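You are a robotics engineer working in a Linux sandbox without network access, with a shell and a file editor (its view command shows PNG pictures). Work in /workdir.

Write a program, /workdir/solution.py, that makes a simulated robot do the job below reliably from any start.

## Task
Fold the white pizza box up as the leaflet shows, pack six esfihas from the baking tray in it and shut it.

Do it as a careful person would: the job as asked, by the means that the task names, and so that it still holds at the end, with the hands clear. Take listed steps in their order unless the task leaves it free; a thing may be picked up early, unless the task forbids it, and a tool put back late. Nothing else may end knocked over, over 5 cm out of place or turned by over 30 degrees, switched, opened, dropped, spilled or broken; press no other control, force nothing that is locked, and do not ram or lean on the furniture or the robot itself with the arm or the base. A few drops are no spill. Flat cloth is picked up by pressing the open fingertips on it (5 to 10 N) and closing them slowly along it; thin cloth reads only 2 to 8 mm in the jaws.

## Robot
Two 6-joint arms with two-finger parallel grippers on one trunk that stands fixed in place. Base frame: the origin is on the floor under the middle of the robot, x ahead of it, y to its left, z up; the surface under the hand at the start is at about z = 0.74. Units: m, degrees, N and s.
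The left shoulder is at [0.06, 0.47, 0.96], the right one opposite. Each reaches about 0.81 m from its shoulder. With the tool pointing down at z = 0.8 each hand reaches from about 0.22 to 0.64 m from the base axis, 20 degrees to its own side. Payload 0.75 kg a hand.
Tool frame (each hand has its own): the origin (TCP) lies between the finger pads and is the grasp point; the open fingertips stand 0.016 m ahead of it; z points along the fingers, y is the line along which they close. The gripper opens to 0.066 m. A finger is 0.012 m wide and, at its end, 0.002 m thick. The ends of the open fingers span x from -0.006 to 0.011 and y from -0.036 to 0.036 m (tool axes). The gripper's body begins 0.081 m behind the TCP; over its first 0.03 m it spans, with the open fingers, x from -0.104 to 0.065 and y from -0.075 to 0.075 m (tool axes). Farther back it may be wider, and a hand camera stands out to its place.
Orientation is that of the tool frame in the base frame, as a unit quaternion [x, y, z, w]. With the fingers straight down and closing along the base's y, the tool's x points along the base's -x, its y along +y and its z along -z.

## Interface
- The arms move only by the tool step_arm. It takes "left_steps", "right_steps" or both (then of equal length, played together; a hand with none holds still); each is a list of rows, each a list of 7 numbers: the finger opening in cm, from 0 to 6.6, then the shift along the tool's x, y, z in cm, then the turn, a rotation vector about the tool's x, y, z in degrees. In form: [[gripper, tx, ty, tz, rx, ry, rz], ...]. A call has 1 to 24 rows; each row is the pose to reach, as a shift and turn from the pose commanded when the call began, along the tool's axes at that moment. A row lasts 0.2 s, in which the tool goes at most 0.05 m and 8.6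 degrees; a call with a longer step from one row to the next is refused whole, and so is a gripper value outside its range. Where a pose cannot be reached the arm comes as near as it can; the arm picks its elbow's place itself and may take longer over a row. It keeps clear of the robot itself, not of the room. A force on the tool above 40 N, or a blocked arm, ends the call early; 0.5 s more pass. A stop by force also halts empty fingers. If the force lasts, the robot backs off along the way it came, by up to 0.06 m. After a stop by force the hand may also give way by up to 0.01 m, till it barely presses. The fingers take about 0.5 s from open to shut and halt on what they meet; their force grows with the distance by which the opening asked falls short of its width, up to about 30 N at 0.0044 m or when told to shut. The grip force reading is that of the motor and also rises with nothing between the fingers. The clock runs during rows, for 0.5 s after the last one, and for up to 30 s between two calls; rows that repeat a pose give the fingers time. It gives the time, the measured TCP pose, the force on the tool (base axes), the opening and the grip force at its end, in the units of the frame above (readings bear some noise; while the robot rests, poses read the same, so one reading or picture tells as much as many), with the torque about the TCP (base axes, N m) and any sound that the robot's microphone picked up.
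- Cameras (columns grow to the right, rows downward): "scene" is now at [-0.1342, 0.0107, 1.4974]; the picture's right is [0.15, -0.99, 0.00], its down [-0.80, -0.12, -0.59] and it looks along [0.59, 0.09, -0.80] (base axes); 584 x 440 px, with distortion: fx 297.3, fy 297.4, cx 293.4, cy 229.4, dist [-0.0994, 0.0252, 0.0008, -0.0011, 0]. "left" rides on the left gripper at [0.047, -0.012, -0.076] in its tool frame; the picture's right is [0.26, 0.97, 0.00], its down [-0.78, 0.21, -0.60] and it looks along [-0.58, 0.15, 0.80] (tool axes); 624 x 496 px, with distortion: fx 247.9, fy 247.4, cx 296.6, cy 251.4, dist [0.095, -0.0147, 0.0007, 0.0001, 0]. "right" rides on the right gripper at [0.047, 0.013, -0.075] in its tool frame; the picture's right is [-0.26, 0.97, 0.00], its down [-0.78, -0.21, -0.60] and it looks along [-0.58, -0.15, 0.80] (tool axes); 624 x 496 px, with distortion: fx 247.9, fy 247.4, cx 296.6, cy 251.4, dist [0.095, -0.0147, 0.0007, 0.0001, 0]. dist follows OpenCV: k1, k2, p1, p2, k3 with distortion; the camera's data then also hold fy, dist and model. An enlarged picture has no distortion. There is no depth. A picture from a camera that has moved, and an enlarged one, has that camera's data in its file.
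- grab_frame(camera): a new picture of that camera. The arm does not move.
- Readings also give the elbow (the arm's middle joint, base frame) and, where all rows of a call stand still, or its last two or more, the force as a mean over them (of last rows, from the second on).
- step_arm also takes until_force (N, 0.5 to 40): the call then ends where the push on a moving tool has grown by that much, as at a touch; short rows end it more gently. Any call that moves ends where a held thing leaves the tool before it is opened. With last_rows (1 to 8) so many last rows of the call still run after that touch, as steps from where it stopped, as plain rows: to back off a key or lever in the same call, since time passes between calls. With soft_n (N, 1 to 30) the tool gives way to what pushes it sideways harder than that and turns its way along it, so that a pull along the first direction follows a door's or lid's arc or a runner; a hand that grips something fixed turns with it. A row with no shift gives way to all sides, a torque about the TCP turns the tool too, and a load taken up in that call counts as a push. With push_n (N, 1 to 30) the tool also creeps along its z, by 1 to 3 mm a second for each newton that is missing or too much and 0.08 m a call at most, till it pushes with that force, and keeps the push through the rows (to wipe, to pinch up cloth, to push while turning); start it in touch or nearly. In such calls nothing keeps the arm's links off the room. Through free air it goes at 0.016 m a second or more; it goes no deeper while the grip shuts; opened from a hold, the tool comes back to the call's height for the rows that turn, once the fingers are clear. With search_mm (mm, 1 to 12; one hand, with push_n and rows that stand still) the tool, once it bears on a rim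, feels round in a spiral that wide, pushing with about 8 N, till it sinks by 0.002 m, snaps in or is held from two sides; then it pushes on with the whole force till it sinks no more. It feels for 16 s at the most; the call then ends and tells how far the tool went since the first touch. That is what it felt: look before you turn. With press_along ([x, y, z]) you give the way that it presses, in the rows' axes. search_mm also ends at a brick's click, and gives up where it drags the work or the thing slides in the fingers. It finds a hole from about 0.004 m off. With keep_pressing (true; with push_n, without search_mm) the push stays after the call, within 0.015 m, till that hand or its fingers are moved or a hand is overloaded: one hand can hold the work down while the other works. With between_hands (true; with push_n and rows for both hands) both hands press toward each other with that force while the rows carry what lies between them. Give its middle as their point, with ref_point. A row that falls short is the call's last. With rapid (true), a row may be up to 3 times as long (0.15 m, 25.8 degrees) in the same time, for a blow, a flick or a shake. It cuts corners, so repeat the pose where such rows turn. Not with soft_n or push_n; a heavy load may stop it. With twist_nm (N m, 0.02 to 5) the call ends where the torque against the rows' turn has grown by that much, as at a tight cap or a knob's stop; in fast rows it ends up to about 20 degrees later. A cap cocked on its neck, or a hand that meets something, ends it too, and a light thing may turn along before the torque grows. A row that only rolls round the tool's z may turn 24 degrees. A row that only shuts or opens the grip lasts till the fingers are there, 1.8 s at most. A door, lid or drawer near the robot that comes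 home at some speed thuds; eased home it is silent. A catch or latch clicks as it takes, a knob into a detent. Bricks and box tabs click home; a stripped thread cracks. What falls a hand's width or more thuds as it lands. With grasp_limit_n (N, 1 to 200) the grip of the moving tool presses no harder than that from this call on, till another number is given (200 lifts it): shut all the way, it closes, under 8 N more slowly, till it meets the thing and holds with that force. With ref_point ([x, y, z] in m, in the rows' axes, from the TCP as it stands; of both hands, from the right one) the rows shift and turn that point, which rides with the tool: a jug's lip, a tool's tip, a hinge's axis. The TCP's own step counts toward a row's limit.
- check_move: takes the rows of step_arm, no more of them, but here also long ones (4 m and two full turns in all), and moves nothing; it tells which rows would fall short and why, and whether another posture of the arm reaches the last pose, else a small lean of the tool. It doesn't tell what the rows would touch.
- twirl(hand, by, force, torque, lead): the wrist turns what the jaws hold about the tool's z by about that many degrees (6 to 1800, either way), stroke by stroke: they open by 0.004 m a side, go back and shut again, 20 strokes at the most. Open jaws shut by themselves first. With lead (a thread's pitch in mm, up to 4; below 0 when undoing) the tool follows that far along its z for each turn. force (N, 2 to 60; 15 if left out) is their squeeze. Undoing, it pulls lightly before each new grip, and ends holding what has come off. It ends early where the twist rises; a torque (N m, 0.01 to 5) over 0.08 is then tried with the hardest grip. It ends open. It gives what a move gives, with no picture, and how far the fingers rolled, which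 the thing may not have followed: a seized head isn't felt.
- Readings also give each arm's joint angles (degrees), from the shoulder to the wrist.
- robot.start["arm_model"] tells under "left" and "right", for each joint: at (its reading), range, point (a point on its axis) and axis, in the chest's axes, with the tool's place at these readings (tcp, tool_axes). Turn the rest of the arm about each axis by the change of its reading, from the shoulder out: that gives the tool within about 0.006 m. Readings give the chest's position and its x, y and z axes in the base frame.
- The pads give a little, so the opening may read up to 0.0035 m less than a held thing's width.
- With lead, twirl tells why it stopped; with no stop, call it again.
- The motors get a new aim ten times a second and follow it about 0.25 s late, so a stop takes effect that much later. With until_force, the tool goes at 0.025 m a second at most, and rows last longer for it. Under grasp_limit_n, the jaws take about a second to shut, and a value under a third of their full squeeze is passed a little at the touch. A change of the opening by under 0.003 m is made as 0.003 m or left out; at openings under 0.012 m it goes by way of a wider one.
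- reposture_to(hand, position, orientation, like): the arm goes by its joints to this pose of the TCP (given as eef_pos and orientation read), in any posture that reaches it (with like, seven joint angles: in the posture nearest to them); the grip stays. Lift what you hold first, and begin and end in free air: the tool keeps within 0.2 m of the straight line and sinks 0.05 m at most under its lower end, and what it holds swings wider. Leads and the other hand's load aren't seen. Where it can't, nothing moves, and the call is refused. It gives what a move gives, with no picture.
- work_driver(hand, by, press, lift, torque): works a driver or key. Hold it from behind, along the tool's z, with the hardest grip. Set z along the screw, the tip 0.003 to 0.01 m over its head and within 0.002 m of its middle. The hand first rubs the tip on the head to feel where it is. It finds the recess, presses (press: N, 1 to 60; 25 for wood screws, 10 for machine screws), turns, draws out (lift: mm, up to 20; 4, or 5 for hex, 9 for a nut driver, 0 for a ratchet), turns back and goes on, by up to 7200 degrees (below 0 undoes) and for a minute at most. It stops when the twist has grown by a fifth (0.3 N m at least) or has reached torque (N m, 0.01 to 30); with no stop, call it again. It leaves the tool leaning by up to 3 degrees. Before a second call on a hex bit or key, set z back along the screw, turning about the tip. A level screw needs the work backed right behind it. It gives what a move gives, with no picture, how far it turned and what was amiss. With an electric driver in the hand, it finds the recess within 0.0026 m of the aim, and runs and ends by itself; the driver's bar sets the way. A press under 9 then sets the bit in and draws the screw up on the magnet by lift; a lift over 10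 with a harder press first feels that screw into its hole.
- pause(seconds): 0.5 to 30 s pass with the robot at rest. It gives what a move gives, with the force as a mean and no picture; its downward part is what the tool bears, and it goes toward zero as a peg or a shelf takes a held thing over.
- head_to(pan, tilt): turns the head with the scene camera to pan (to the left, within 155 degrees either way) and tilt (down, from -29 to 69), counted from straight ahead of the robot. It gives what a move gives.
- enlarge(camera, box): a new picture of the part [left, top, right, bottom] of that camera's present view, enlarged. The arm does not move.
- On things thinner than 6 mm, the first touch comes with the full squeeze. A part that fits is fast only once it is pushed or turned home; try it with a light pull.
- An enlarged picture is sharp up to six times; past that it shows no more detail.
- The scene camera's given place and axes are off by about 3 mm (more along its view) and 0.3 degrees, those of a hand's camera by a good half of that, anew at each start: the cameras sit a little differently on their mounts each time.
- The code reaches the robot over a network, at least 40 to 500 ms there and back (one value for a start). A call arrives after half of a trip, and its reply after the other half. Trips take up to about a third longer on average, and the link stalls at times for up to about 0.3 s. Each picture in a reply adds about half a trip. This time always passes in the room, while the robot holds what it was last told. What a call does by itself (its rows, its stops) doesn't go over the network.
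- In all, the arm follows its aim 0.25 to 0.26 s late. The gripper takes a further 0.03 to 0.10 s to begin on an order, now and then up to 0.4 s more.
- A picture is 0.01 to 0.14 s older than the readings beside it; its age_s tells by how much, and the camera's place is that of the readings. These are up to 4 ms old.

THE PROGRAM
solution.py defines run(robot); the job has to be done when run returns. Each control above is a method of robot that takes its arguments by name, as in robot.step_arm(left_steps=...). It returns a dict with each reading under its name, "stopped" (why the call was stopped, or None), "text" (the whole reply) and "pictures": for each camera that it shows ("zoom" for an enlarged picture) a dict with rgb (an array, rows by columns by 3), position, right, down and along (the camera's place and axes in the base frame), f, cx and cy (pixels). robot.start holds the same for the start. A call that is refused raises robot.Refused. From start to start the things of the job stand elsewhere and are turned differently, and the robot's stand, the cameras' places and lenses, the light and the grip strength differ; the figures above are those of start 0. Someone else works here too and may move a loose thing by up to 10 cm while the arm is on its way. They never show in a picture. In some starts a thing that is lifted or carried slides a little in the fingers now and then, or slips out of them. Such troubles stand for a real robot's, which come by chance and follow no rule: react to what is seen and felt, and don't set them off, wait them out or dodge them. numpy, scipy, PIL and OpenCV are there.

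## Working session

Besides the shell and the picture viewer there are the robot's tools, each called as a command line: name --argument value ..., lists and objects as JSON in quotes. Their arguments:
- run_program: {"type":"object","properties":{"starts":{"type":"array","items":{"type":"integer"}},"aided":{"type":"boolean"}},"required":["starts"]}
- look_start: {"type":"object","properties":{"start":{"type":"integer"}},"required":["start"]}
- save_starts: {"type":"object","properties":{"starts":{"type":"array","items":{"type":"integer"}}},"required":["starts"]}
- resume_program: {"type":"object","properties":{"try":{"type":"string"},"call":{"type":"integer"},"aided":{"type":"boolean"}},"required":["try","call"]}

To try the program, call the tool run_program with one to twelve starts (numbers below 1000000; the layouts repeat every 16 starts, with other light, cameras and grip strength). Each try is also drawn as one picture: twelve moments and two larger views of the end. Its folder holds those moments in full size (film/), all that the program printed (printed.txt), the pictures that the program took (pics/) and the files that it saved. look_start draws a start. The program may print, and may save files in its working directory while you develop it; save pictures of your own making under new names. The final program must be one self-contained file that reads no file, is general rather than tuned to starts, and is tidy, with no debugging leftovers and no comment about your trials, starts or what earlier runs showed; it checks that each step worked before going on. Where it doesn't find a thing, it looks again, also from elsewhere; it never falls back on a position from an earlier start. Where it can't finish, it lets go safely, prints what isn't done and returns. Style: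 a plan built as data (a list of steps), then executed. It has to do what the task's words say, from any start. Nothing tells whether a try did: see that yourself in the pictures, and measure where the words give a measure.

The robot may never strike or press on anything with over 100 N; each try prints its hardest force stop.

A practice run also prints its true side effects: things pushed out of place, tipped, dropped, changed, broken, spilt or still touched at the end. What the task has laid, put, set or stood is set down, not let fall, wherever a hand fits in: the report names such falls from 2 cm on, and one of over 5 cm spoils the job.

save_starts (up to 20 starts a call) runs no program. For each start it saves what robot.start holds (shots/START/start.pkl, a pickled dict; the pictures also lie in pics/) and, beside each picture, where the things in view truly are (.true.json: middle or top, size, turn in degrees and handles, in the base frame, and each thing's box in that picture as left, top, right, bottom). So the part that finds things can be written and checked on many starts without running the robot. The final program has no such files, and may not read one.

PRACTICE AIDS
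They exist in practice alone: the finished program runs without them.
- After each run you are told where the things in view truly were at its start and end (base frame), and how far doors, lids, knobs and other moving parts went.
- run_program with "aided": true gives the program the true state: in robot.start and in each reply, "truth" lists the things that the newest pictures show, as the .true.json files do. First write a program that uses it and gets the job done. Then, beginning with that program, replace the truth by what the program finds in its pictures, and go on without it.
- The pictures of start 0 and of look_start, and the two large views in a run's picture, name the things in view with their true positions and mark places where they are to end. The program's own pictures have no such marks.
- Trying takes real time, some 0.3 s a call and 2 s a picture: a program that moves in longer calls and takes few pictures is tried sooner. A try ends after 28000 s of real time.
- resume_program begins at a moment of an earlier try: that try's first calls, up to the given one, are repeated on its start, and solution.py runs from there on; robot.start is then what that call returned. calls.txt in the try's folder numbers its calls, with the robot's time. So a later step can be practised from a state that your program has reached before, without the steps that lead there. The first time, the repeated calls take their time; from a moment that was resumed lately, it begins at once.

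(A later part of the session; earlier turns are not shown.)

```bash
cd /workdir; ls dev; ls runs | tail -5
```

```text
an2.py
an3.py
cal0.py
ctl.py
e1.py
e10.py
e11.py
e12.py
e13.py
e14.py
e15.py
e16.py
e17.py
e2.py
e3.py
e4.py
e5.py
e6.py
e7.py
e8.py
e9.py
fit0.py
kin.py
last.sh
lib0.py
map1.py
mk.sh
mock.py
piv.py
tips.py
tips2.py
top.py
util.py
027_start6
028_start6
029_start6
030_start6
031_start6
```

```bash
cd /workdir/dev; cat mk.sh; cat lib0.py; cat kin.py; cat ctl.py
```

```text
#!/bin/bash
cd /workdir/dev; cat lib0.py kin.py ctl.py piv.py $1 > ../solution.py; python mock.py ${2:-6} $3
import numpy as np, json, pickle, time
from scipy.spatial.transform import Rotation as Rot
def unit(v): v=np.asarray(v,float); return v/np.linalg.norm(v)
def frame(z,y):
    z=unit(z); y=np.asarray(y,float); y=unit(y-z*(y@z)); return np.column_stack([np.cross(y,z),y,z])
def rot(axis,deg): return Rot.from_rotvec(unit(axis)*np.radians(deg)).as_matrix()
DOWN=frame([0,0,-1],[0,1,0])
class Bot:
    def __init__(s,robot):
        s.r=robot; s.last=robot.start; s.cmd={h:s.pose(h) for h in('left','right')}; s.grip={h:robot.start[h+'_gripper_width']*100 for h in s.cmd}; s.log=[]
    def pose(s,h): return np.array(s.last[h+'_eef_pos']),Rot.from_quat(s.last[h+'_orientation']).as_matrix()
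    def goto(s,h,p,R,**k):
        s.last=s.r.reposture_to(hand=h,position=list(map(float,p)),orientation=list(map(float,Rot.from_matrix(R).as_quat())),**k); s.cmd[h]=(np.array(p,float),R)
    def path(s,h,way,grip=None,step=0.02,turn=6,hold=1,**k):
        if grip is not None: s.grip[h]=grip
        P=[];p0,R0=s.cmd[h]
        for p,R in way:
            p=np.array(p,float); w=Rot.from_matrix(R0.T@R).as_rotvec(); n=int(max(1,np.ceil(np.linalg.norm(p-p0)/step),np.ceil(np.degrees(np.linalg.norm(w))/turn)))
            P+=[(p0+(p-p0)*i/n,R0@Rot.from_rotvec(w*i/n).as_matrix()) for i in range(1,n+1)]; p0,R0=p,R
        P+=[P[-1]]*hold
        for i in range(0,len(P),24):
            p0,R0=s.cmd[h]
            rows=[[float(np.clip(s.grip[h],0,6.6))]+list(map(float,R0.T@(p-p0)*100))+list(map(float,np.degrees(Rot.from_matrix(R0.T@R).as_rotvec()))) for p,R in P[i:i+24]]
            s.last=s.r.step_arm(**{h+'_steps':rows},**k); s.cmd[h]=P[i:i+24][-1]
            if s.last['stopped']: print('STOP',s.last['stopped']); s.cmd[h]=s.pose(h); break
        return s.last
    def move(s,h,p,R=None,**k): return s.path(h,[(p,s.cmd[h][1] if R is None else R)],**k)
    def scene(s):
        s.sc=s.r.grab_frame(camera='scene')['pictures']['scene']; return s.sc
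    def zoom(s,X,w=50):
        p=s.sc; d=np.array(X)-p['position']; c=np.array([d@p['right'],d@p['down']])/(d@p['along'])*p['f']+[p['cx'],p['cy']]
        return s.r.enlarge(camera='scene',box=[int(max(0,c[0]-w)),int(max(0,c[1]-w*.75)),int(min(584,c[0]+w)),int(min(440,c[1]+w*.75))])['pictures']['zoom']
    def truth(s): return {t['name'].replace('white pizza box ','').replace('white pizza ',''):t for t in s.last.get('truth',[])}
    def angles(s): return {k:t['now'] for k,t in s.truth().items() if 'now' in t and abs(t['now'])>0.4}
    def show(s,h,tag=''):
        p,R=s.pose(h); pc,Rc=s.cmd[h]; b=s.truth().get('box',{})
        print(tag,h,np.round(p*1000,1),'d',np.round((p-pc)*1000,1),np.round(np.degrees(Rot.from_matrix(R@Rc.T).as_rotvec()),1),'F',s.last[h+'_force'],'g',s.last[h+'_gripper_width'],s.angles(),b.get('centre'),b.get('yaw'),b.get('tilt'),s.last.get('sound',''))
SHOULDER={'left':np.array([0.06,0.47,0.96]),'right':np.array([0.06,-0.47,0.96])}
LIM=np.array([[-175,175],[-104,70],[2,178],[-175,175],[-105,126],[-175,175]],float)
SG={'left':np.array([-1,1,1,-1,1,-1.]),'right':np.ones(6)}
def Ry(a): c,s=np.cos(a),np.sin(a); return np.array([[c,0,s],[0,1,0],[-s,0,c]])
def Rz(a): c,s=np.cos(a),np.sin(a); return np.array([[c,-s,0],[s,c,0],[0,0,1]])
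def fk(h,q,full=False):
    a=np.radians(np.asarray(q,float))*SG[h]; S=SHOULDER[h]
    R0=Rz(a[0]); R1=R0@Ry(a[1]); E=S+R1@[0.05955,0,0.3]; R2=R1@Ry(a[2]); W=E+R2@[0,0,0.3]; R3=R2@Rz(a[3]); R4=R3@Ry(a[4]); R=R4@Rz(a[5]); p=W+R@[0,0,0.1997]
    if full: return p,R,np.array([S,S,E,W,W,W]),np.array([R0[:,2],R1[:,1],R2[:,1],R3[:,2],R4[:,1],R[:,2]])*SG[h][:,None]
    return p,R
def ik(h,p,R,flip=False):
    w=p-R[:,2]*0.1997-SHOULDER[h]; a0=np.arctan2(w[1],w[0]); r=np.hypot(w[0],w[1]); d=np.hypot(r,w[2]); L=np.hypot(0.05955,0.3); off=np.arctan2(0.05955,0.3)
    if d>L+0.3: return None
    t=np.arctan2(r,w[2]); up=t-np.arccos((L*L+d*d-0.09)/(2*L*d)); fore=t+np.arccos((0.09+d*d-L*L)/(0.6*d))
    M=(Rz(a0)@Ry(fore)).T@R; s=-1 if flip else 1
    a4=s*np.arccos(np.clip(M[2,2],-1,1)); a3=np.arctan2(s*M[1,2],s*M[0,2]); a5=np.arctan2(s*M[2,1],-s*M[2,0])
    return np.degrees([a0,up-off,fore-up+off,a3,a4,a5])*SG[h]
def jq(r,h): return np.delete(np.array(r[h+'_joint angles']),2)
np.set_printoptions(suppress=True,linewidth=200)
TIP=np.array([0.003,0,0.0135])
HAND=np.array([[0,.075,-.081],[0,-.075,-.081],[0,.075,-.111],[0,-.075,-.111],[-.104,0,-.09],[.065,0,-.076],[.04,0,-.2],[-.04,0,-.2],[0,.04,-.2],[0,-.04,-.2]])
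KP=np.array([43,230,220,70,35,10.])
def lever(h,q):
    p,R,O,A=fk(h,q,True); E=O[2];W=O[3];S=O[0]
    pts=[(S+(E-S)*0.65,0.8,1),((E+W)/2,0.95,2),(W+R[:,2]*0.09,0.75,5)]
    return np.array([sum(m*9.81*np.cross(c-O[j],[0,0,-1])@A[j] for c,m,k in pts if j<=k) for j in range(6)])
def sagfr(h,q):
    g=lever(h,q)
    return g*[0,.155,.145,.5,.8,0],np.array([.33,.1,.43,.12,.13,.3])+np.abs(g)*[0,.08,0,0,.07,0]
def rv(R): return np.degrees(Rot.from_matrix(R).as_rotvec())
class Arm:
    def __init__(s,bot,h,err):
        s.b=bot; s.h=h; s.flip=s.want=False; s.err=np.array(err,float); s.qc=s.q(); s.grip=bot.last[h+'_gripper_width']; s.dir=np.zeros(6); s.bias=np.zeros(6); s.goal=s.pose()
    def q(s):
        r=s.b.last; q0=jq(r,s.h); q=ik(s.h,np.array(r[s.h+'_eef_pos']),Rot.from_quat(r[s.h+'_orientation']).as_matrix(),q0[4]<0)
        return q if q is not None and np.abs(q-q0).max()<0.5 else q0
    def true(s,q):
        p,R=fk(s.h,q+s.err[:6]); return p+R@(s.err[6:9]/1000+TIP)+s.err[9:12]/1000,R
    def pose(s): return s.true(s.q())
    def raw(s,p,R,flip):
        q=ik(s.h,p-R@(s.err[6:9]/1000+TIP)-s.err[9:12]/1000,R,flip)
        return None if q is None else q-s.err[:6]
    def solve(s,p,R):
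        q=s.raw(p,R,s.flip)
        if q is None: raise ValueError('reach %s'%p)
        if (q<LIM[:,0]+1).any() or (q>LIM[:,1]-1).any() or q[2]<18: raise ValueError('limit %s %s'%(p,q))
        return q
    def margin(s,poses,flip):
        m=99; prev=None
        for p,R in poses:
            q=s.raw(p,R,flip)
            if q is None: return -99
            if prev is not None: q=prev+(q-prev+180)%360-180
            prev=q; X=p+(HAND-TIP)@R.T
            if ((X[:,0]<.195)&(X[:,2]<.86)).any(): m=min(m,-50)
            m=min(m,(q-LIM[:,0]).min(),(LIM[:,1]-q).min(),abs(q[4])-12,q[2]-25,63-q[1])
        return m
    def choose(s,make,opts=(1,-1)):
        best=max((min(s.margin(make(o),f),15)-3*f,-i,f) for i,o in enumerate(opts) for f in(False,True)); print('choose %.0f %d %d'%best); s.want=best[2]; return opts[-best[1]]
    def go(s,p,R,g=None):
        """free move to a pose above the work"""
        p0,R0=s.goal; r=rv(R0.T@R); way=[(p0+(p-p0)*t,R0@Rot.from_rotvec(np.radians(r)*t).as_matrix()) for t in np.linspace(0,1,9)]
        if s.want==s.flip and np.linalg.norm(r)<60 and s.margin(way,s.flip)>-5: s.path([(p,R,s.grip if g is None else g)],step=0.04,turn=8)
        else: s.jump(p,R,s.want)
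    def jump(s,p,R,flip=False):
        s.flip=s.want=flip; p=np.array(p,float); q=s.solve(p,R); q=q-sagfr(s.h,q)[0]; pc,Rc=fk(s.h,q)
        s.b.last=s.b.r.reposture_to(hand=s.h,position=pc.tolist(),orientation=Rot.from_matrix(Rc).as_quat().tolist(),like=np.insert(q,2,0).tolist()); s.qc=q; s.goal=(p,R)
    def send(s,Q,G,**k):
        rows=[];q0=s.qc;g0=s.grip
        for q,g in zip(Q,G):
            (p0,R0),(p1,R1)=fk(s.h,q0),fk(s.h,q); m=3 if k.get('rapid') else 1; n=int(max(1,np.ceil(np.linalg.norm(p1-p0)/0.047/m),np.ceil(np.linalg.norm(rv(R0.T@R1))/8.2/m)))
            rows+=[(q0+(q-q0)*i/n,g0+(g-g0)*i/n) for i in range(1,n+1)]; q0,g0=q,g
        for i in range(0,len(rows),24):
            p0,R0=fk(s.h,s.qc); out=[]
            for q,g in rows[i:i+24]:
                p,R=fk(s.h,q); out.append([float(np.clip(g*100,0,6.6))]+(R0.T@(p-p0)*100).tolist()+rv(R0.T@R).tolist())
            s.b.last=s.b.r.step_arm(**{s.h+'_steps':out},**k); s.qc,s.grip=q,g
            s.b.log.append((s.h,s.qc,s.q(),s.b.last[s.h+'_force'],s.b.last[s.h+'_moment']))
            ex=[l for l in s.b.last['text'].split('\n') if not l.startswith(('clock','left_','right_','chest','head','stops so far','left joints allow','right joints allow'))]
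            if ex: print(str(ex)[:150])
            if s.b.last['stopped']: print('STOP',s.b.last['stopped']); s.qc=s.q()-sagfr(s.h,s.q())[0]; break
    def path(s,way,force=(0,0,0),step=0.012,turn=5,start=None,lead=True,**k):
        """way: (p,R[,grip]) waypoints of the fingertips' middle."""
        p0,R0=start or s.goal; g0=s.grip; D=[];G=[]
        for w in way:
            p,R=np.array(w[0],float),w[1]; g=w[2] if len(w)>2 else g0; r=rv(R0.T@R); n=int(max(1,np.ceil(np.linalg.norm(p-p0)/step),np.ceil(np.linalg.norm(r)/turn)))
            for i in range(1,n+1): D.append(s.solve(p0+(p-p0)*i/n,R0@Rot.from_rotvec(np.radians(r)*i/n).as_matrix())); G.append(g0+(g-g0)*i/n)
            p0,R0,g0=p,R,g
        s.goal=(p0,R0); Q=[]; prev=s.q(); first=lead
        for q in D:
            sag,f=sagfr(s.h,q); p,R,O,A=fk(s.h,q,True); push=np.degrees(np.cross(p+R@TIP-O,force)*A).sum(1)/KP
            d=np.clip((q-prev)/0.08,-1,1); s.dir=np.clip(s.dir+2*d,-1,1)
            if first: Q.append(prev-sag+0.8*f*s.dir+push); G.insert(0,s.grip); first=False
            Q.append(q-sag+f*s.dir+push); prev=q
        s.send(Q,G,**k)
    def move(s,p,R=None,grip=None,**k): s.path([(p,s.goal[1] if R is None else R,s.grip if grip is None else grip)],**k)
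    def settle(s,tol=0.001,n=3):
        for i in range(n):
            p,R=s.pose()
            if np.linalg.norm(p-s.goal[0])<tol: break
            q=s.solve(*s.goal); e=q-s.q(); sag,f=sagfr(s.h,q); d=np.sign(e)*(np.abs(e)>0.05)
            qc=np.where(d==0,s.qc,np.where(d*s.dir>0.9,s.qc+e,q-sag+f*d)); s.dir=np.where(d==0,s.dir,d); s.send([qc],[s.grip])
    def touch(s,p,F=3,over=0.004):
        s.move(np.array(p)+[0,0,0.008]); s.settle(); s.move(np.array(p)-[0,0,over],force=(0,0,-F),step=0.004); dz=s.pose()[0][2]-p[2]; s.goal=(np.array(p)+[0,0,dz-0.001],s.goal[1]); return dz
    def check(s,p,R):
        p0,R0=fk(s.h,s.qc); p,R=fk(s.h,s.solve(np.array(p,float),R))
        return s.b.r.check_move(**{s.h+'_steps':[[s.grip*100]+(R0.T@(p-p0)*100).tolist()+rv(R0.T@R).tolist()]})['text']
    def fingers(s,g): s.send([s.qc],[g])
    def show(s,tag=''):
        p,R=s.pose(); b=s.b.truth().get('box',{}); L=s.b.last
        f=lambda v,n=0:' '.join('%.*f'%(n,x) for x in v); ab=lambda k:''.join(w[0] for w in k.split())
        print(tag,s.h[0],'@',f(s.b.loc(p)),'e',f((p-s.goal[0])*1000),'/',f(rv(R@s.goal[1].T)),'F',f(L[s.h+'_force']),'M',f(L[s.h+'_moment'],2),'g %.1f %.1fN'%(L[s.h+'_gripper_width']*1000,L[s.h+'_gripper_force']),' '.join('%s=%.0f'%(ab(k),v) for k,v in s.b.angles().items() if abs(v)>1.5),'box',f(np.array(b.get('centre',[0]))*1000),b.get('yaw'),b.get('tilt') or '',L.get('sound') or '')
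def aim(az,tilt,roll=0): return rot([0,0,1],az)@rot([0,1,0],-tilt)@rot([0,0,1],roll)@DOWN
ERR6={'left':[0.6,0.5,0.1,-2.3,1.,4.4,-2.,-1.5,0.1,4.7,-1.9,-1.1],'right':[0.5,0.2,0.,-1.5,1.5,-2.1,-4.,0.3,0.8,7.,3.4,-1.4]}
ERR6['left'][6:9]=[-0.4,-0.4,-0.7]; ERR6['right'][6:9]=[-0.2,1.1,1.0]
class Cell(Bot):
    def __init__(s,robot,state=None):
        Bot.__init__(s,robot); s.L=Arm(s,'left',ERR6['left']); s.R=Arm(s,'right',ERR6['right']); s.sync(); s.sc=None
    def sync(s):
        T=s.truth().get('box')
        if T is None: print('no box'); return
        s.c=np.array(T['centre'][:2]+[0.74]); s.B=rot([0,0,1],T['yaw'])
    def W(s,u,v,z): return s.c+s.B@np.array([u,v,z])/1000
    def loc(s,p): return s.B.T@(p-s.c)*1000
    def look(s,u,v,z,w=40):
        if s.sc is None: s.scene()
        return s.zoom(s.W(u,v,z),w)
    def cam(s,h): return s.r.grab_frame(camera=h)['pictures'][h]
    def done(s): pickle.dump(s.log,open('log.pkl','wb'))
    def mark(s,name):
        if s.last['clock']<5 or s.last.get('mock'): return
        st={h:{k:v for k,v in a.__dict__.items() if k!='b'} for h,a in(('L',s.L),('R',s.R))}; st.update(name=name,c=s.c,B=s.B)
        pickle.dump(st,open('/workdir/state/%.2f_%.4f.pkl'%(s.last['clock'],s.last['left_eef_pos'][0]),'wb')); print('MARK',name,'clock',s.last['clock'])
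    def resume(s):
        if s.last['clock']==0: return None
        import glob; f=min(glob.glob('/workdir/state/*.pkl'),key=lambda f:np.abs(np.array(f[15:-4].split('_'),float)-[s.last['clock'],s.last['left_eef_pos'][0]])@[1,300]); st=pickle.load(open(f,'rb')); s.L.__dict__.update(st['L']); s.R.__dict__.update(st['R']); s.c=st['c']; s.B=st['B']; return st['name']
def play(robot,steps):
    b=Cell(robot); at=b.resume(); names=[f.__name__ for f in steps]
    for f in steps[0 if at is None else names.index(at)+1:]:
        f(b); b.mark(f.__name__)
```

```bash
cd /workdir/dev; cat piv.py; cat e16.py; cat e17.py
```

```text
UP=np.array([0,0,1.])
def swing(p,R,O,axis,deg): Q=rot(axis,deg); return O+Q@(p-O),Q@R
class Fold:
    """Plane across a crease: s outward from the hinge, z up from the table (mm); lean>0 tips the hand inward."""
    def __init__(f,b,u,v,out,sg=1,gam=0):
        f.O=b.W(u,v,0); f.out=b.B@np.array([out[0],out[1],0.]); f.ax=np.cross(UP,-f.out); f.sg=sg; f.gam=gam
    def R(f,lean): return rot(f.ax,lean)@rot(f.out,f.gam)@frame(-UP,f.out*f.sg)
    def at(f,s,z,lean,g,which=0,gc=None):
        """which: -1 inner tip (A), +1 outer tip (B), 0 middle at (s,z)"""
        R=f.R(lean); return f.O+(f.out*s+UP*z-which*f.sg*R[:,1]*g/2)/1000,R,(g if gc is None else gc)/1000
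    def tip(f,L,which=0):
        p,R=L.pose(); p=p+which*f.sg*R[:,1]*L.b.last[L.h+'_gripper_width']/2-f.O; return p@f.out*1000,p[2]*1000
    def pick(f,L,s,leans):
        def make(o): f.sg=o; return [f.at(s,10,l,40)[:2] for l in leans]
        f.sg=L.choose(make); return f
def width(L): return L.b.last[L.h+'_gripper_width']*1000
def pry(b,L,f,se,press,sq,leans,out=7,push=3,dg=9,verbose=True,turn=4,flat=-1.5):
    f.pick(L,se-33,range(-10,leans[-1]+6,6))
    L.go(*f.at(se+out,60,-7,66,1)); L.path([f.at(se+out,20,-7,66,1)]); f.O[2]+=L.touch(f.at(se+out,0,-7,66,1)[0],1)-0.001
    L.path([f.at(se-push,0,-7,66,1)],force=(0,0,-2),step=0.004); sb=f.tip(L,1)[0]
    L.path([f.at(sb,0,flat,66,1)],force=(0,0,-press)); sa=f.tip(L,-1)[0]
    L.send([L.qc],[0.066-(dg+3)/1000],grasp_limit_n=sq)
    if verbose: L.show('shut')
    for lean in leans:
        w=width(L); L.path([f.at(sa,3,lean,w-1,-1,w-dg)],force=(0,0,-press),turn=turn)
        if verbose or lean==leans[-1]: L.show('lean %d'%lean)
        if b.last[L.h+'_gripper_force']<1.0: break
    sa=f.tip(L,-1)[0]; w=width(L); L.path([f.at(sa,3,lean,w,-1),f.at(sa,3,lean-10,min(66,w+15),-1)],force=(0,0,-5),grasp_limit_n=200,start=f.at(sa,3,lean,w,-1)[:2]); L.path([f.at(sa-2,12,lean-15,66,-1),f.at(sa-2,60,lean/3,66,-1)]); b.sync(); L.show('up')
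def drag(b,x,y,at=(0,60)):
    L=b.L; b.sync(); P=b.W(at[0],at[1],3); R=b.B@DOWN; d=np.array([x,y,0.74])-b.c; L.want=False
    L.go(P+[0,0,0.08],R); L.move(P+[0,0,0.02],grip=0.066); L.touch(P,2); p=L.goal[0]; L.move(p,force=(0,0,-12))
    L.move(p+d+unit(d)*0.01,force=(0,0,-12),step=0.02); L.move(L.goal[0]+[0,0,0.07]); b.sync(); L.show('dragged')
    if b.last.get('mock'): b.c=np.array([x,y,.74]); b.sync=lambda:0
def angle(b,n,d=0): return b.angles().get(n,d) if not b.last.get('mock') else d
def carry(b,L,x,y,yaw,lift=0.004):
    p,R=L.goal; c0=b.c.copy(); y0=np.degrees(np.arctan2(b.B[1,0],b.B[0,0])); c1=np.array([x,y,0.74]); way=[]
    for t in np.linspace(0,1,6):
        Q=rot(UP,(yaw-y0)*t); way.append((c0+(c1-c0)*t+Q@(p-c0)+UP*lift,Q@R))
    L.path(way+[(way[-1][0]-UP*lift,way[-1][1])],step=0.02); b.c=c1; b.B=rot(UP,yaw)
    if b.last.get('mock'): b.sync=lambda:0
    b.sync()
def earcarry(b,u,sv,x,y,yaw):
    L=b.L; f=Fold(b,u,103*sv,(0,sv)); f.pick(L,30,[-42])
    L.go(*f.at(70,45,-42,28,1)); L.path([f.at(64,8,-42,28,1)]); L.settle(); L.path([f.at(50,2,-42,28,1),f.at(26,2,-42,28,1)],step=0.006)
    L.path([f.at(15,17.5,-42,6)]); L.send([L.qc],[0],grasp_limit_n=12); L.show('pinch')
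    carry(b,L,x,y,yaw); L.show('carried')
    f=Fold(b,u,103*sv,(0,sv),f.sg); L.path([f.at(26,3,-42,28,1)],grasp_limit_n=200); L.path([f.at(60,3,-42,28,1),f.at(70,50,-42,28,1)]); b.sync(); L.show('off')
def cs(a): return np.cos(np.radians(a)),np.sin(np.radians(a))
def held(f,lean,r,g=3,gc=0): c,s=cs(90+lean); return f.at(r*c,1.5+r*s,lean,g,0,gc)
def bite(b,L,f,th,lean,Lf=41.8,ra=8,slack=12,press=5,grip=200):
    c,s=cs(th); A=np.array([ra*c-1.5*s,1.5+ra*s+1.5*c]); E=np.array([Lf*c+1.5*s,1.5+Lf*s-1.5*c]); c,s=cs(lean); g=(E-A)@[c,s]; D=(E-A)@[-s,c]; M=A+np.array([c,s])*g/2; back=np.array([-s,c])
    L.go(*f.at(*(M+back*(D+20)),lean,g+slack+6)); L.path([f.at(*(M+back*(D+8)),lean,g+slack+6)]); L.settle(); L.path([f.at(*M,lean,g+slack)]); L.path([f.at(*M,lean,g)],grasp_limit_n=grip)
    r=Lf-D; L.path([held(f,lean,r)],force=(0,0,-press),step=0.003); L.show('bit D=%.0f'%D); return r
def turn(b,L,f,r,leans,press=8,verbose=True):
    for l in leans:
        l0=np.degrees(np.arcsin(L.goal[1][:,2]@f.out)); L.path([held(f,x,r) for x in np.linspace(l0,l,int(abs(l-l0)/7)+2)[1:]],force=(0,0,-press),turn=8)
        if verbose: L.show('turn %d'%l)
def letgo(b,L,f,r,th):
    turn(b,L,f,r,[th-90],3,False); L.path([held(f,th-90,r,16,16)]); L.path([held(f,th-90,65,16,16)]); b.sync(); L.show('off')

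def side(b,su,v=50):
    L=b.L; n='right side' if su>0 else 'left side'
    pry(b,L,Fold(b,101.5*su,135,(su,0)),40,20,12,(12,24,36),push=1,verbose=False); c,s=cs(angle(b,n,20))
    pry(b,L,Fold(b,101.5*su,v,(su,0)),41.8*c+1.5*s,20,10,(12,24,36,46),push=0,verbose=False,dg=7)
    f=Fold(b,101.5*su,v,(su,0)).pick(L,0,range(-20,55,10)); r=bite(b,L,f,angle(b,n,38),-20); turn(b,L,f,7,[20,50]); letgo(b,L,f,7,78)
def shift(b,su,v,x,y,yaw,th=75):
    L=b.L; f=Fold(b,101.5*su,v,(su,0)).pick(L,5,[th-90])
    L.go(*held(f,th-90,65,24,24)); L.path([held(f,th-90,17,24,24)]); L.send([L.qc],[0],grasp_limit_n=200); carry(b,L,x,y,yaw,0.002)
    f=Fold(b,101.5*su,v,(su,0),f.sg); L.fingers(0.02); L.move(L.goal[0]-L.goal[1][:,2]*0.05); b.sync(); L.show('shifted')
def ear(b,su,sv,top=148,back=85,press=10,rho=36,z=18):
    L=b.L; n=('right' if su>0 else 'left'); th=angle(b,n+' side',75); e0=angle(b,n+(' back ear' if sv>0 else ' front ear'),0)
    H=b.W(101.5*su,103*sv,1.5); U=b.B[:,0]*su; V=b.B[:,1]*sv
    def at(e,th,r,g,sg):
        c,s=cs(th); a=U*c+UP*s; n=-U*s+UP*c; c,s=cs(e); return H+(a*r+(V*c+n*s)*rho)/1000,frame(-a,(n*c-V*s)*sg),g/1000
    sg=L.choose(lambda o:[at(e,min(90,th+e/3),z,0,o)[:2] for e in range(0,top+1,12)])
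    L.go(*at(e0,th,62,24,sg)); L.path([at(e0,th,z,24,sg)]); L.fingers(0)
    way=lambda a,c:[at(e,min(87,th+e/4),z,0,sg) for e in np.linspace(a,c,int(abs(c-a)/10)+2)[1:]]
    L.path(way(e0,90),force=(0,0,-press),turn=8); L.show('ear 90')
    L.path(way(90,top),force=(0,0,-press),turn=8); L.show('ear top')
    L.path(way(top,back),force=(0,0,-press/2),turn=8); L.path([at(back,th+3,z,16,sg)]); L.path([at(back,th+3,68,16,sg)]); b.sync(); L.show('ear off')
def refresh(b): b.look(0,60,20,130)
def pitch(b,su,sv,top,press=8,rho=30):
    L=b.L; f=Fold(b,(101.5-rho+5)*su,106.5*sv,(0,sv)).pick(L,0,range(0,-top-5,-10))
    def at(l,g,r=15): c,s=cs(l); return f.at(-3.5*c-r*s,1.5+r*c-3.5*s,l,g)
    L.go(*f.at(0,72,0,30)); L.path([f.at(0,17,0,30)]); L.path([at(0,0)]); L.path([at(0,0,11)],force=(0,0,-press))
    for l in(top/2,top):
        l0=np.degrees(np.arcsin(L.goal[1][:,2]@f.out)); L.path([at(x,0,11) for x in np.linspace(l0,-l,4)[1:]],force=(0,0,-press)); L.show('pitch %d'%l)
    L.path([at(x,0,11) for x in np.linspace(-top,0,6)[1:]],force=(0,0,-3)); L.path([at(0,20,14)]); L.path([f.at(0,75,0,20)]); b.sync(); L.show('off')
def bite4(b): pass
def move2(b): shift(b,1,50,0.43,0.17,0)
def ear2(b): pry(b,b.L,Fold(b,-122,103,(0,1)),49.8,16,4,(20,38),verbose=False)
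def side2(b): side(b,-1,70)
def move3(b): shift(b,-1,50,0.41,0.25,0)
def earA(b): ear(b,-1,-1)
def run(robot): play(robot,[bite4,move2,ear2,side2,move3,earA])
def earA(b): pass
def earB(b): refresh(b); ear(b,-1,1)
def move4(b): shift(b,-1,0,0.385,0.30,0,69)
def earC(b): ear(b,1,-1); ear(b,1,1)
def pitchF(b): pitch(b,-1,-1,40); refresh(b)
def run(robot): play(robot,[earA,earB,move4,earC,pitchF])
```

```bash
cd /workdir; ls runs/031_start6 runs/031_start6/film | head -40; cat dev/last.sh; cat dev/mock.py; ls start0 start0/pics; ls shots/6; ls /workdir
```

```text
runs/031_start6:
calls.txt
film
film.png
printed.txt
solution.py

runs/031_start6/film:
00_113s.png
01_125s.png
02_132s.png
03_149s.png
04_167s.png
05_177s.png
06_199s.png
07_210s.png
08_236s.png
09_262s.png
10_277s.png
11_300s.png
#!/bin/bash
# usage: last.sh [n pics]  -> montage of last run's pictures in /tmp/a.png
d=$(ls -d /workdir/runs/* | tail -1)
python3 - $d "$@" <<'P'
import sys,glob
from PIL import Image,ImageDraw
d=sys.argv[1]; f=[x for x in sorted(glob.glob(d+'/pics/*.png')) if '/000_' not in x and 'scene' not in x]
a=sys.argv[2:]
if a and ':' in a[0]: f=eval('f[%s]'%a[0])
elif a: f=[x for x in f if any(x.split('/')[-1].startswith(k.zfill(3)+'_') for k in a)]
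n=len(f); c=1 if n==1 else 2 if n in(2,4) else 3 if n<=9 else 4; w=520 if c==3 else 600 if c<3 else 420; h=int(w*0.78)
W=Image.new('RGB',(w*c,h*((n+c-1)//c)))
for i,x in enumerate(f):
    im=Image.open(x).convert('RGB').resize((w,h),Image.LANCZOS).point(lambda v:255*(v/255)**0.8); ImageDraw.Draw(im).text((4,4),x.split('/')[-1][:-4],fill=(255,255,0)); W.paste(im,((i%c)*w,(i//c)*h))
W.save('/tmp/a.png')
P
"""dry run: python mock.py START [clock-state-file]; arms follow commands exactly"""
import sys,pickle,json,numpy as np,runpy,io,contextlib,os
from scipy.spatial.transform import Rotation as Rot
G=runpy.run_path('/workdir/solution.py'); ik,fk=G['ik'],G['fk']
class Robot:
    Refused=ValueError
    def __init__(s,n):
        s.start=pickle.load(open('/workdir/shots/%d/start.pkl'%n,'rb')); 
        import glob
        T=[]
        for f in glob.glob('/workdir/shots/%d/**/*scene*.true.json'%n,recursive=True): T=json.load(open(f))
        s.start['truth']=T if isinstance(T,list) else T.get('things',T); s.start['stopped']=None; s.start['text']='clock'; s.start['mock']=1; s.s=dict(s.start); s.n=0; s.flip={}
    def set(s,h,p,R,g=None):
        q=ik(h,p,R,s.flip.get(h,False)); q=q+G['sagfr'](h,q)[0] if q is not None else None
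        if q is None: raise RuntimeError('unreachable %s %s'%(h,p))
        s.cmd=getattr(s,'cmd',{}); s.cmd[h]=(p,R); p,R=fk(h,q)
        s.s=dict(s.s); s.s[h+'_eef_pos']=p.tolist(); s.s[h+'_orientation']=Rot.from_matrix(R).as_quat().tolist(); s.s[h+'_joint angles']=np.insert(q,2,0).tolist(); s.s['clock']+=0.0137
        s.s[h+'_gripper_force']=5
        if g is not None: s.s[h+'_gripper_width']=g
    def reposture_to(s,hand,position,orientation,like=None): s.n+=1; s.flip[hand]=like[5]<0; s.set(hand,np.array(position),Rot.from_quat(orientation).as_matrix()); return s.s
    def step_arm(s,**k):
        s.n+=1
        for h in('left','right'):
            if h+'_steps' in k:
                r=np.array(k[h+'_steps'][-1]); p,R=getattr(s,'cmd',{}).get(h) or (np.array(s.s[h+'_eef_pos']),Rot.from_quat(s.s[h+'_orientation']).as_matrix())
                s.set(h,p+R@r[1:4]/100,R@Rot.from_rotvec(np.radians(r[4:])).as_matrix(),r[0]/100)
        return s.s
    def grab_frame(s,camera): return s.start
    def enlarge(s,camera,box): return {'pictures':{'zoom':None}}
    def pause(s,seconds): return s.s
    def head_to(s,pan,tilt): return s.s
r=Robot(int(sys.argv[1]))
if len(sys.argv)>2:
    T=[t for t in r.start['truth'] if t['name']=='white pizza box'][0]; x,y,w=map(float,sys.argv[2].split(',')); T['centre']=[x,y,.741]; T['yaw']=w
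os.chdir('/tmp'); out=io.StringIO()
try:
    with contextlib.redirect_stdout(out): G['run'](r)
    print('mock ok, calls',r.n,[l[7:] for l in out.getvalue().split('\n') if l.startswith('choose')])
except Exception as e:
    import traceback; print('\n'.join(l[:120] for l in out.getvalue().split('\n')[-4:])); print(''.join(traceback.format_exc().split('\n  File')[-5:])[-900:])
start0:
pics

start0/pics:
000_left.json
000_left.png
000_right.json
000_right.png
000_scene.json
000_scene.png
pics
start.pkl
dev
pics
runs
shots
solution.py
start0
state
```

View /workdir/start0/pics/000_scene.png

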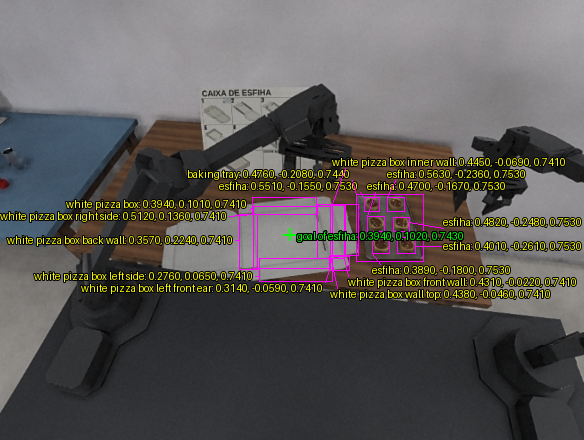

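View /workdir/runs/031_start6/film.png

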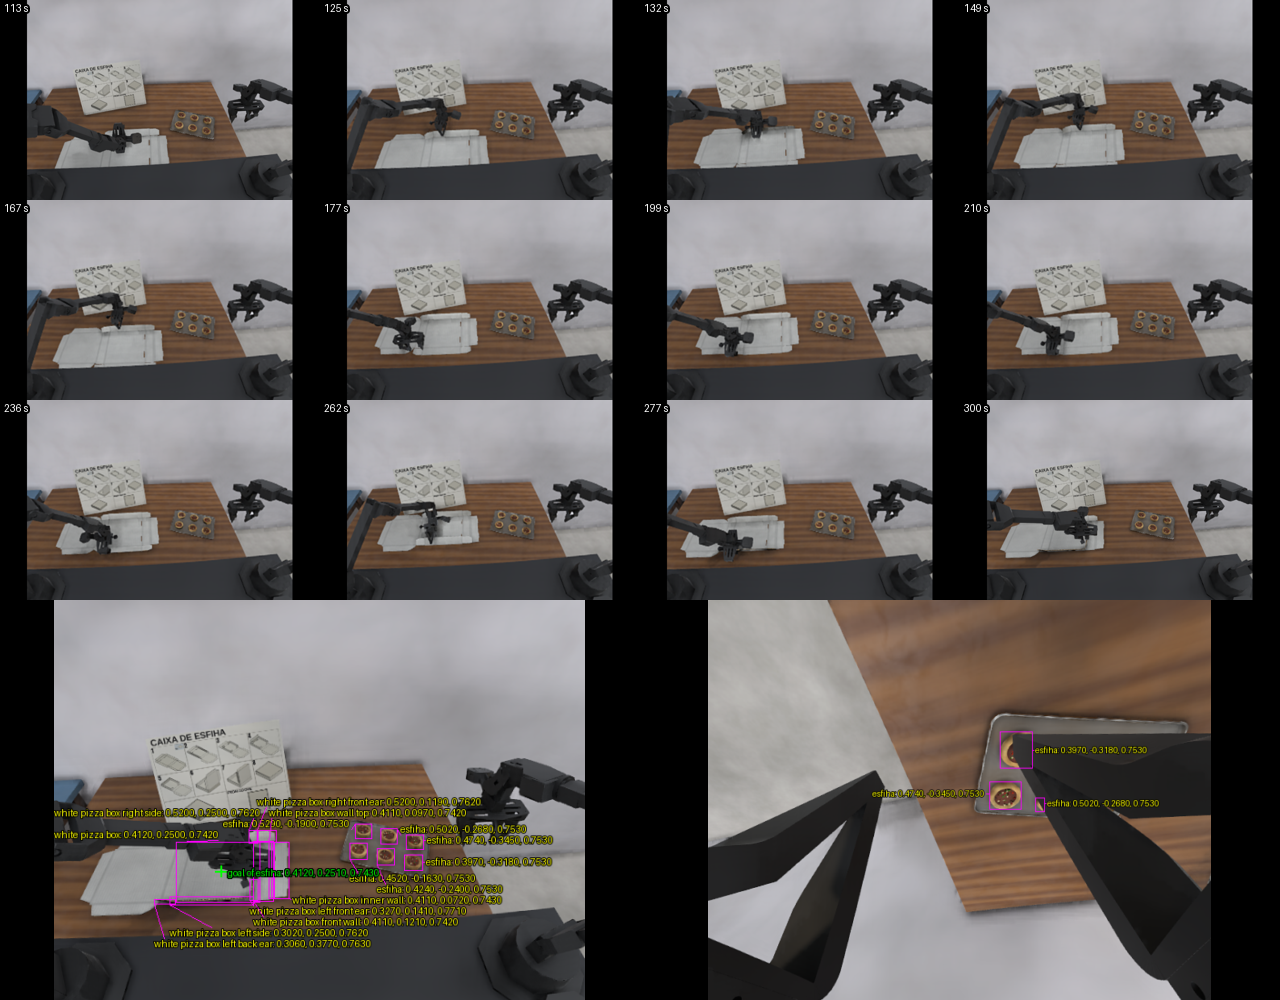

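```bash
cd /workdir; tail -22 runs/031_start6/printed.txt | cut -c1-220; ls pics | head; ls state
```

```text
up l @ -123 131 67 e 0 -1 1 / 0 -0 0 F 3 -4 -3 M 0.07 0.02 0.02 g 66.0 0.1N rbe=8 rs=75 box 432 166 742 1.0  
MARK ear2 clock 194.2
choose 7 -1 0
lean 36 l @ -102 135 16 e 2 -0 -2 / -0 -2 -1 F -10 6 30 M 0.11 -0.40 -0.29 g 49.8 7.7N bw=5 rbe=8 rs=72 box 432 166 750 1.0 5 
up l @ -113 134 66 e -0 -1 -0 / -0 0 -0 F 6 -1 -3 M -0.04 0.08 -0.03 g 65.3 0.1N rbe=8 rs=72 box 433 166 742 1.0  
choose 12 0 0
lean 46 l @ -95 71 16 e 4 1 -2 / -0 -2 0 F -12 8 34 M -0.03 -0.01 -0.06 g 41.6 8.6N rbe=8 rs=72 box 433 165 741 1.0  
up l @ -124 73 68 e -0 0 -0 / -0 0 -0 F 6 -2 -2 M -0.03 0.05 -0.03 g 65.3 0.0N rbe=8 rs=72 box 447 163 742 1.0  
choose 9 -1 0
bit D=27 l @ -109 72 12 e -3 2 -3 / 1 0 -0 F -1 0 -5 M -0.06 -0.19 -0.01 g 2.3 14.4N rbe=8 rs=72 box 445 165 743 1.0 1 
turn 20 l @ -100 73 10 e -1 3 2 / 0 -0 -0 F -8 6 15 M 0.33 -0.30 -0.08 g 3.3 16.1N bw=-2 rbe=8 l=2 rs=72 box 446 165 742 0.0  
turn 50 l @ -94 71 4 e 2 1 -2 / -0 -1 0 F -7 3 13 M 0.17 -0.11 -0.08 g 2.6 15.1N rbe=8 rs=72 box 447 163 741 0.0  
off l @ -116 68 64 e -1 0 -1 / 0 0 0 F 4 -2 -4 M -0.01 -0.08 0.01 g 16.2 0.1N rbe=8 rs=72 box 447 165 741 1.0  
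MARK side2 clock 268.3
choose 13 -1 0
shifted l @ -122 53 65 e -2 1 -1 / 0 0 0 F 3 -2 -3 M -0.05 -0.01 0.02 g 20.1 0.0N rs=72 rbe=8 box 412 248 742 0.0  
MARK move3 clock 278.9
choose 15 0 0
ear 90 l @ -66 -102 21 e 0 1 -0 / -0 0 -0 F 5 -5 4 M 0.09 0.14 -0.11 g 2.0 21.2N rs=72 rbe=8 box 412 250 742 0.0  
ear top l @ -83 -72 21 e 1 1 0 / -0 -0 -0 F 5 -4 6 M 0.30 0.11 -0.06 g 2.3 21.2N rs=72 rbe=8 box 412 250 742 0.0  
ear off l @ -81 -107 75 e -0 1 -1 / 0 0 -0 F 0 0 -4 M -0.03 -0.03 0.03 g 15.8 0.1N rs=72 rbe=8 box 412 250 742 0.0  
MARK earA clock 299.5
114.70_0.3816.pkl
137.60_0.4718.pkl
14.50_0.3444.pkl
162.30_0.4514.pkl
17.70_0.3643.pkl
17.90_0.3424.pkl
172.70_0.5510.pkl
194.20_0.3057.pkl
268.30_0.3246.pkl
278.90_0.2836.pkl
28.00_0.2942.pkl
299.50_0.3275.pkl
30.70_0.5282.pkl
32.30_0.5249.pkl
44.10_0.4717.pkl
49.80_0.4783.pkl
50.10_0.4956.pkl
52.40_0.3823.pkl
58.50_0.4792.pkl
61.70_0.5155.pkl
68.20_0.2885.pkl
68.30_0.4262.pkl
81.30_0.4146.pkl
```

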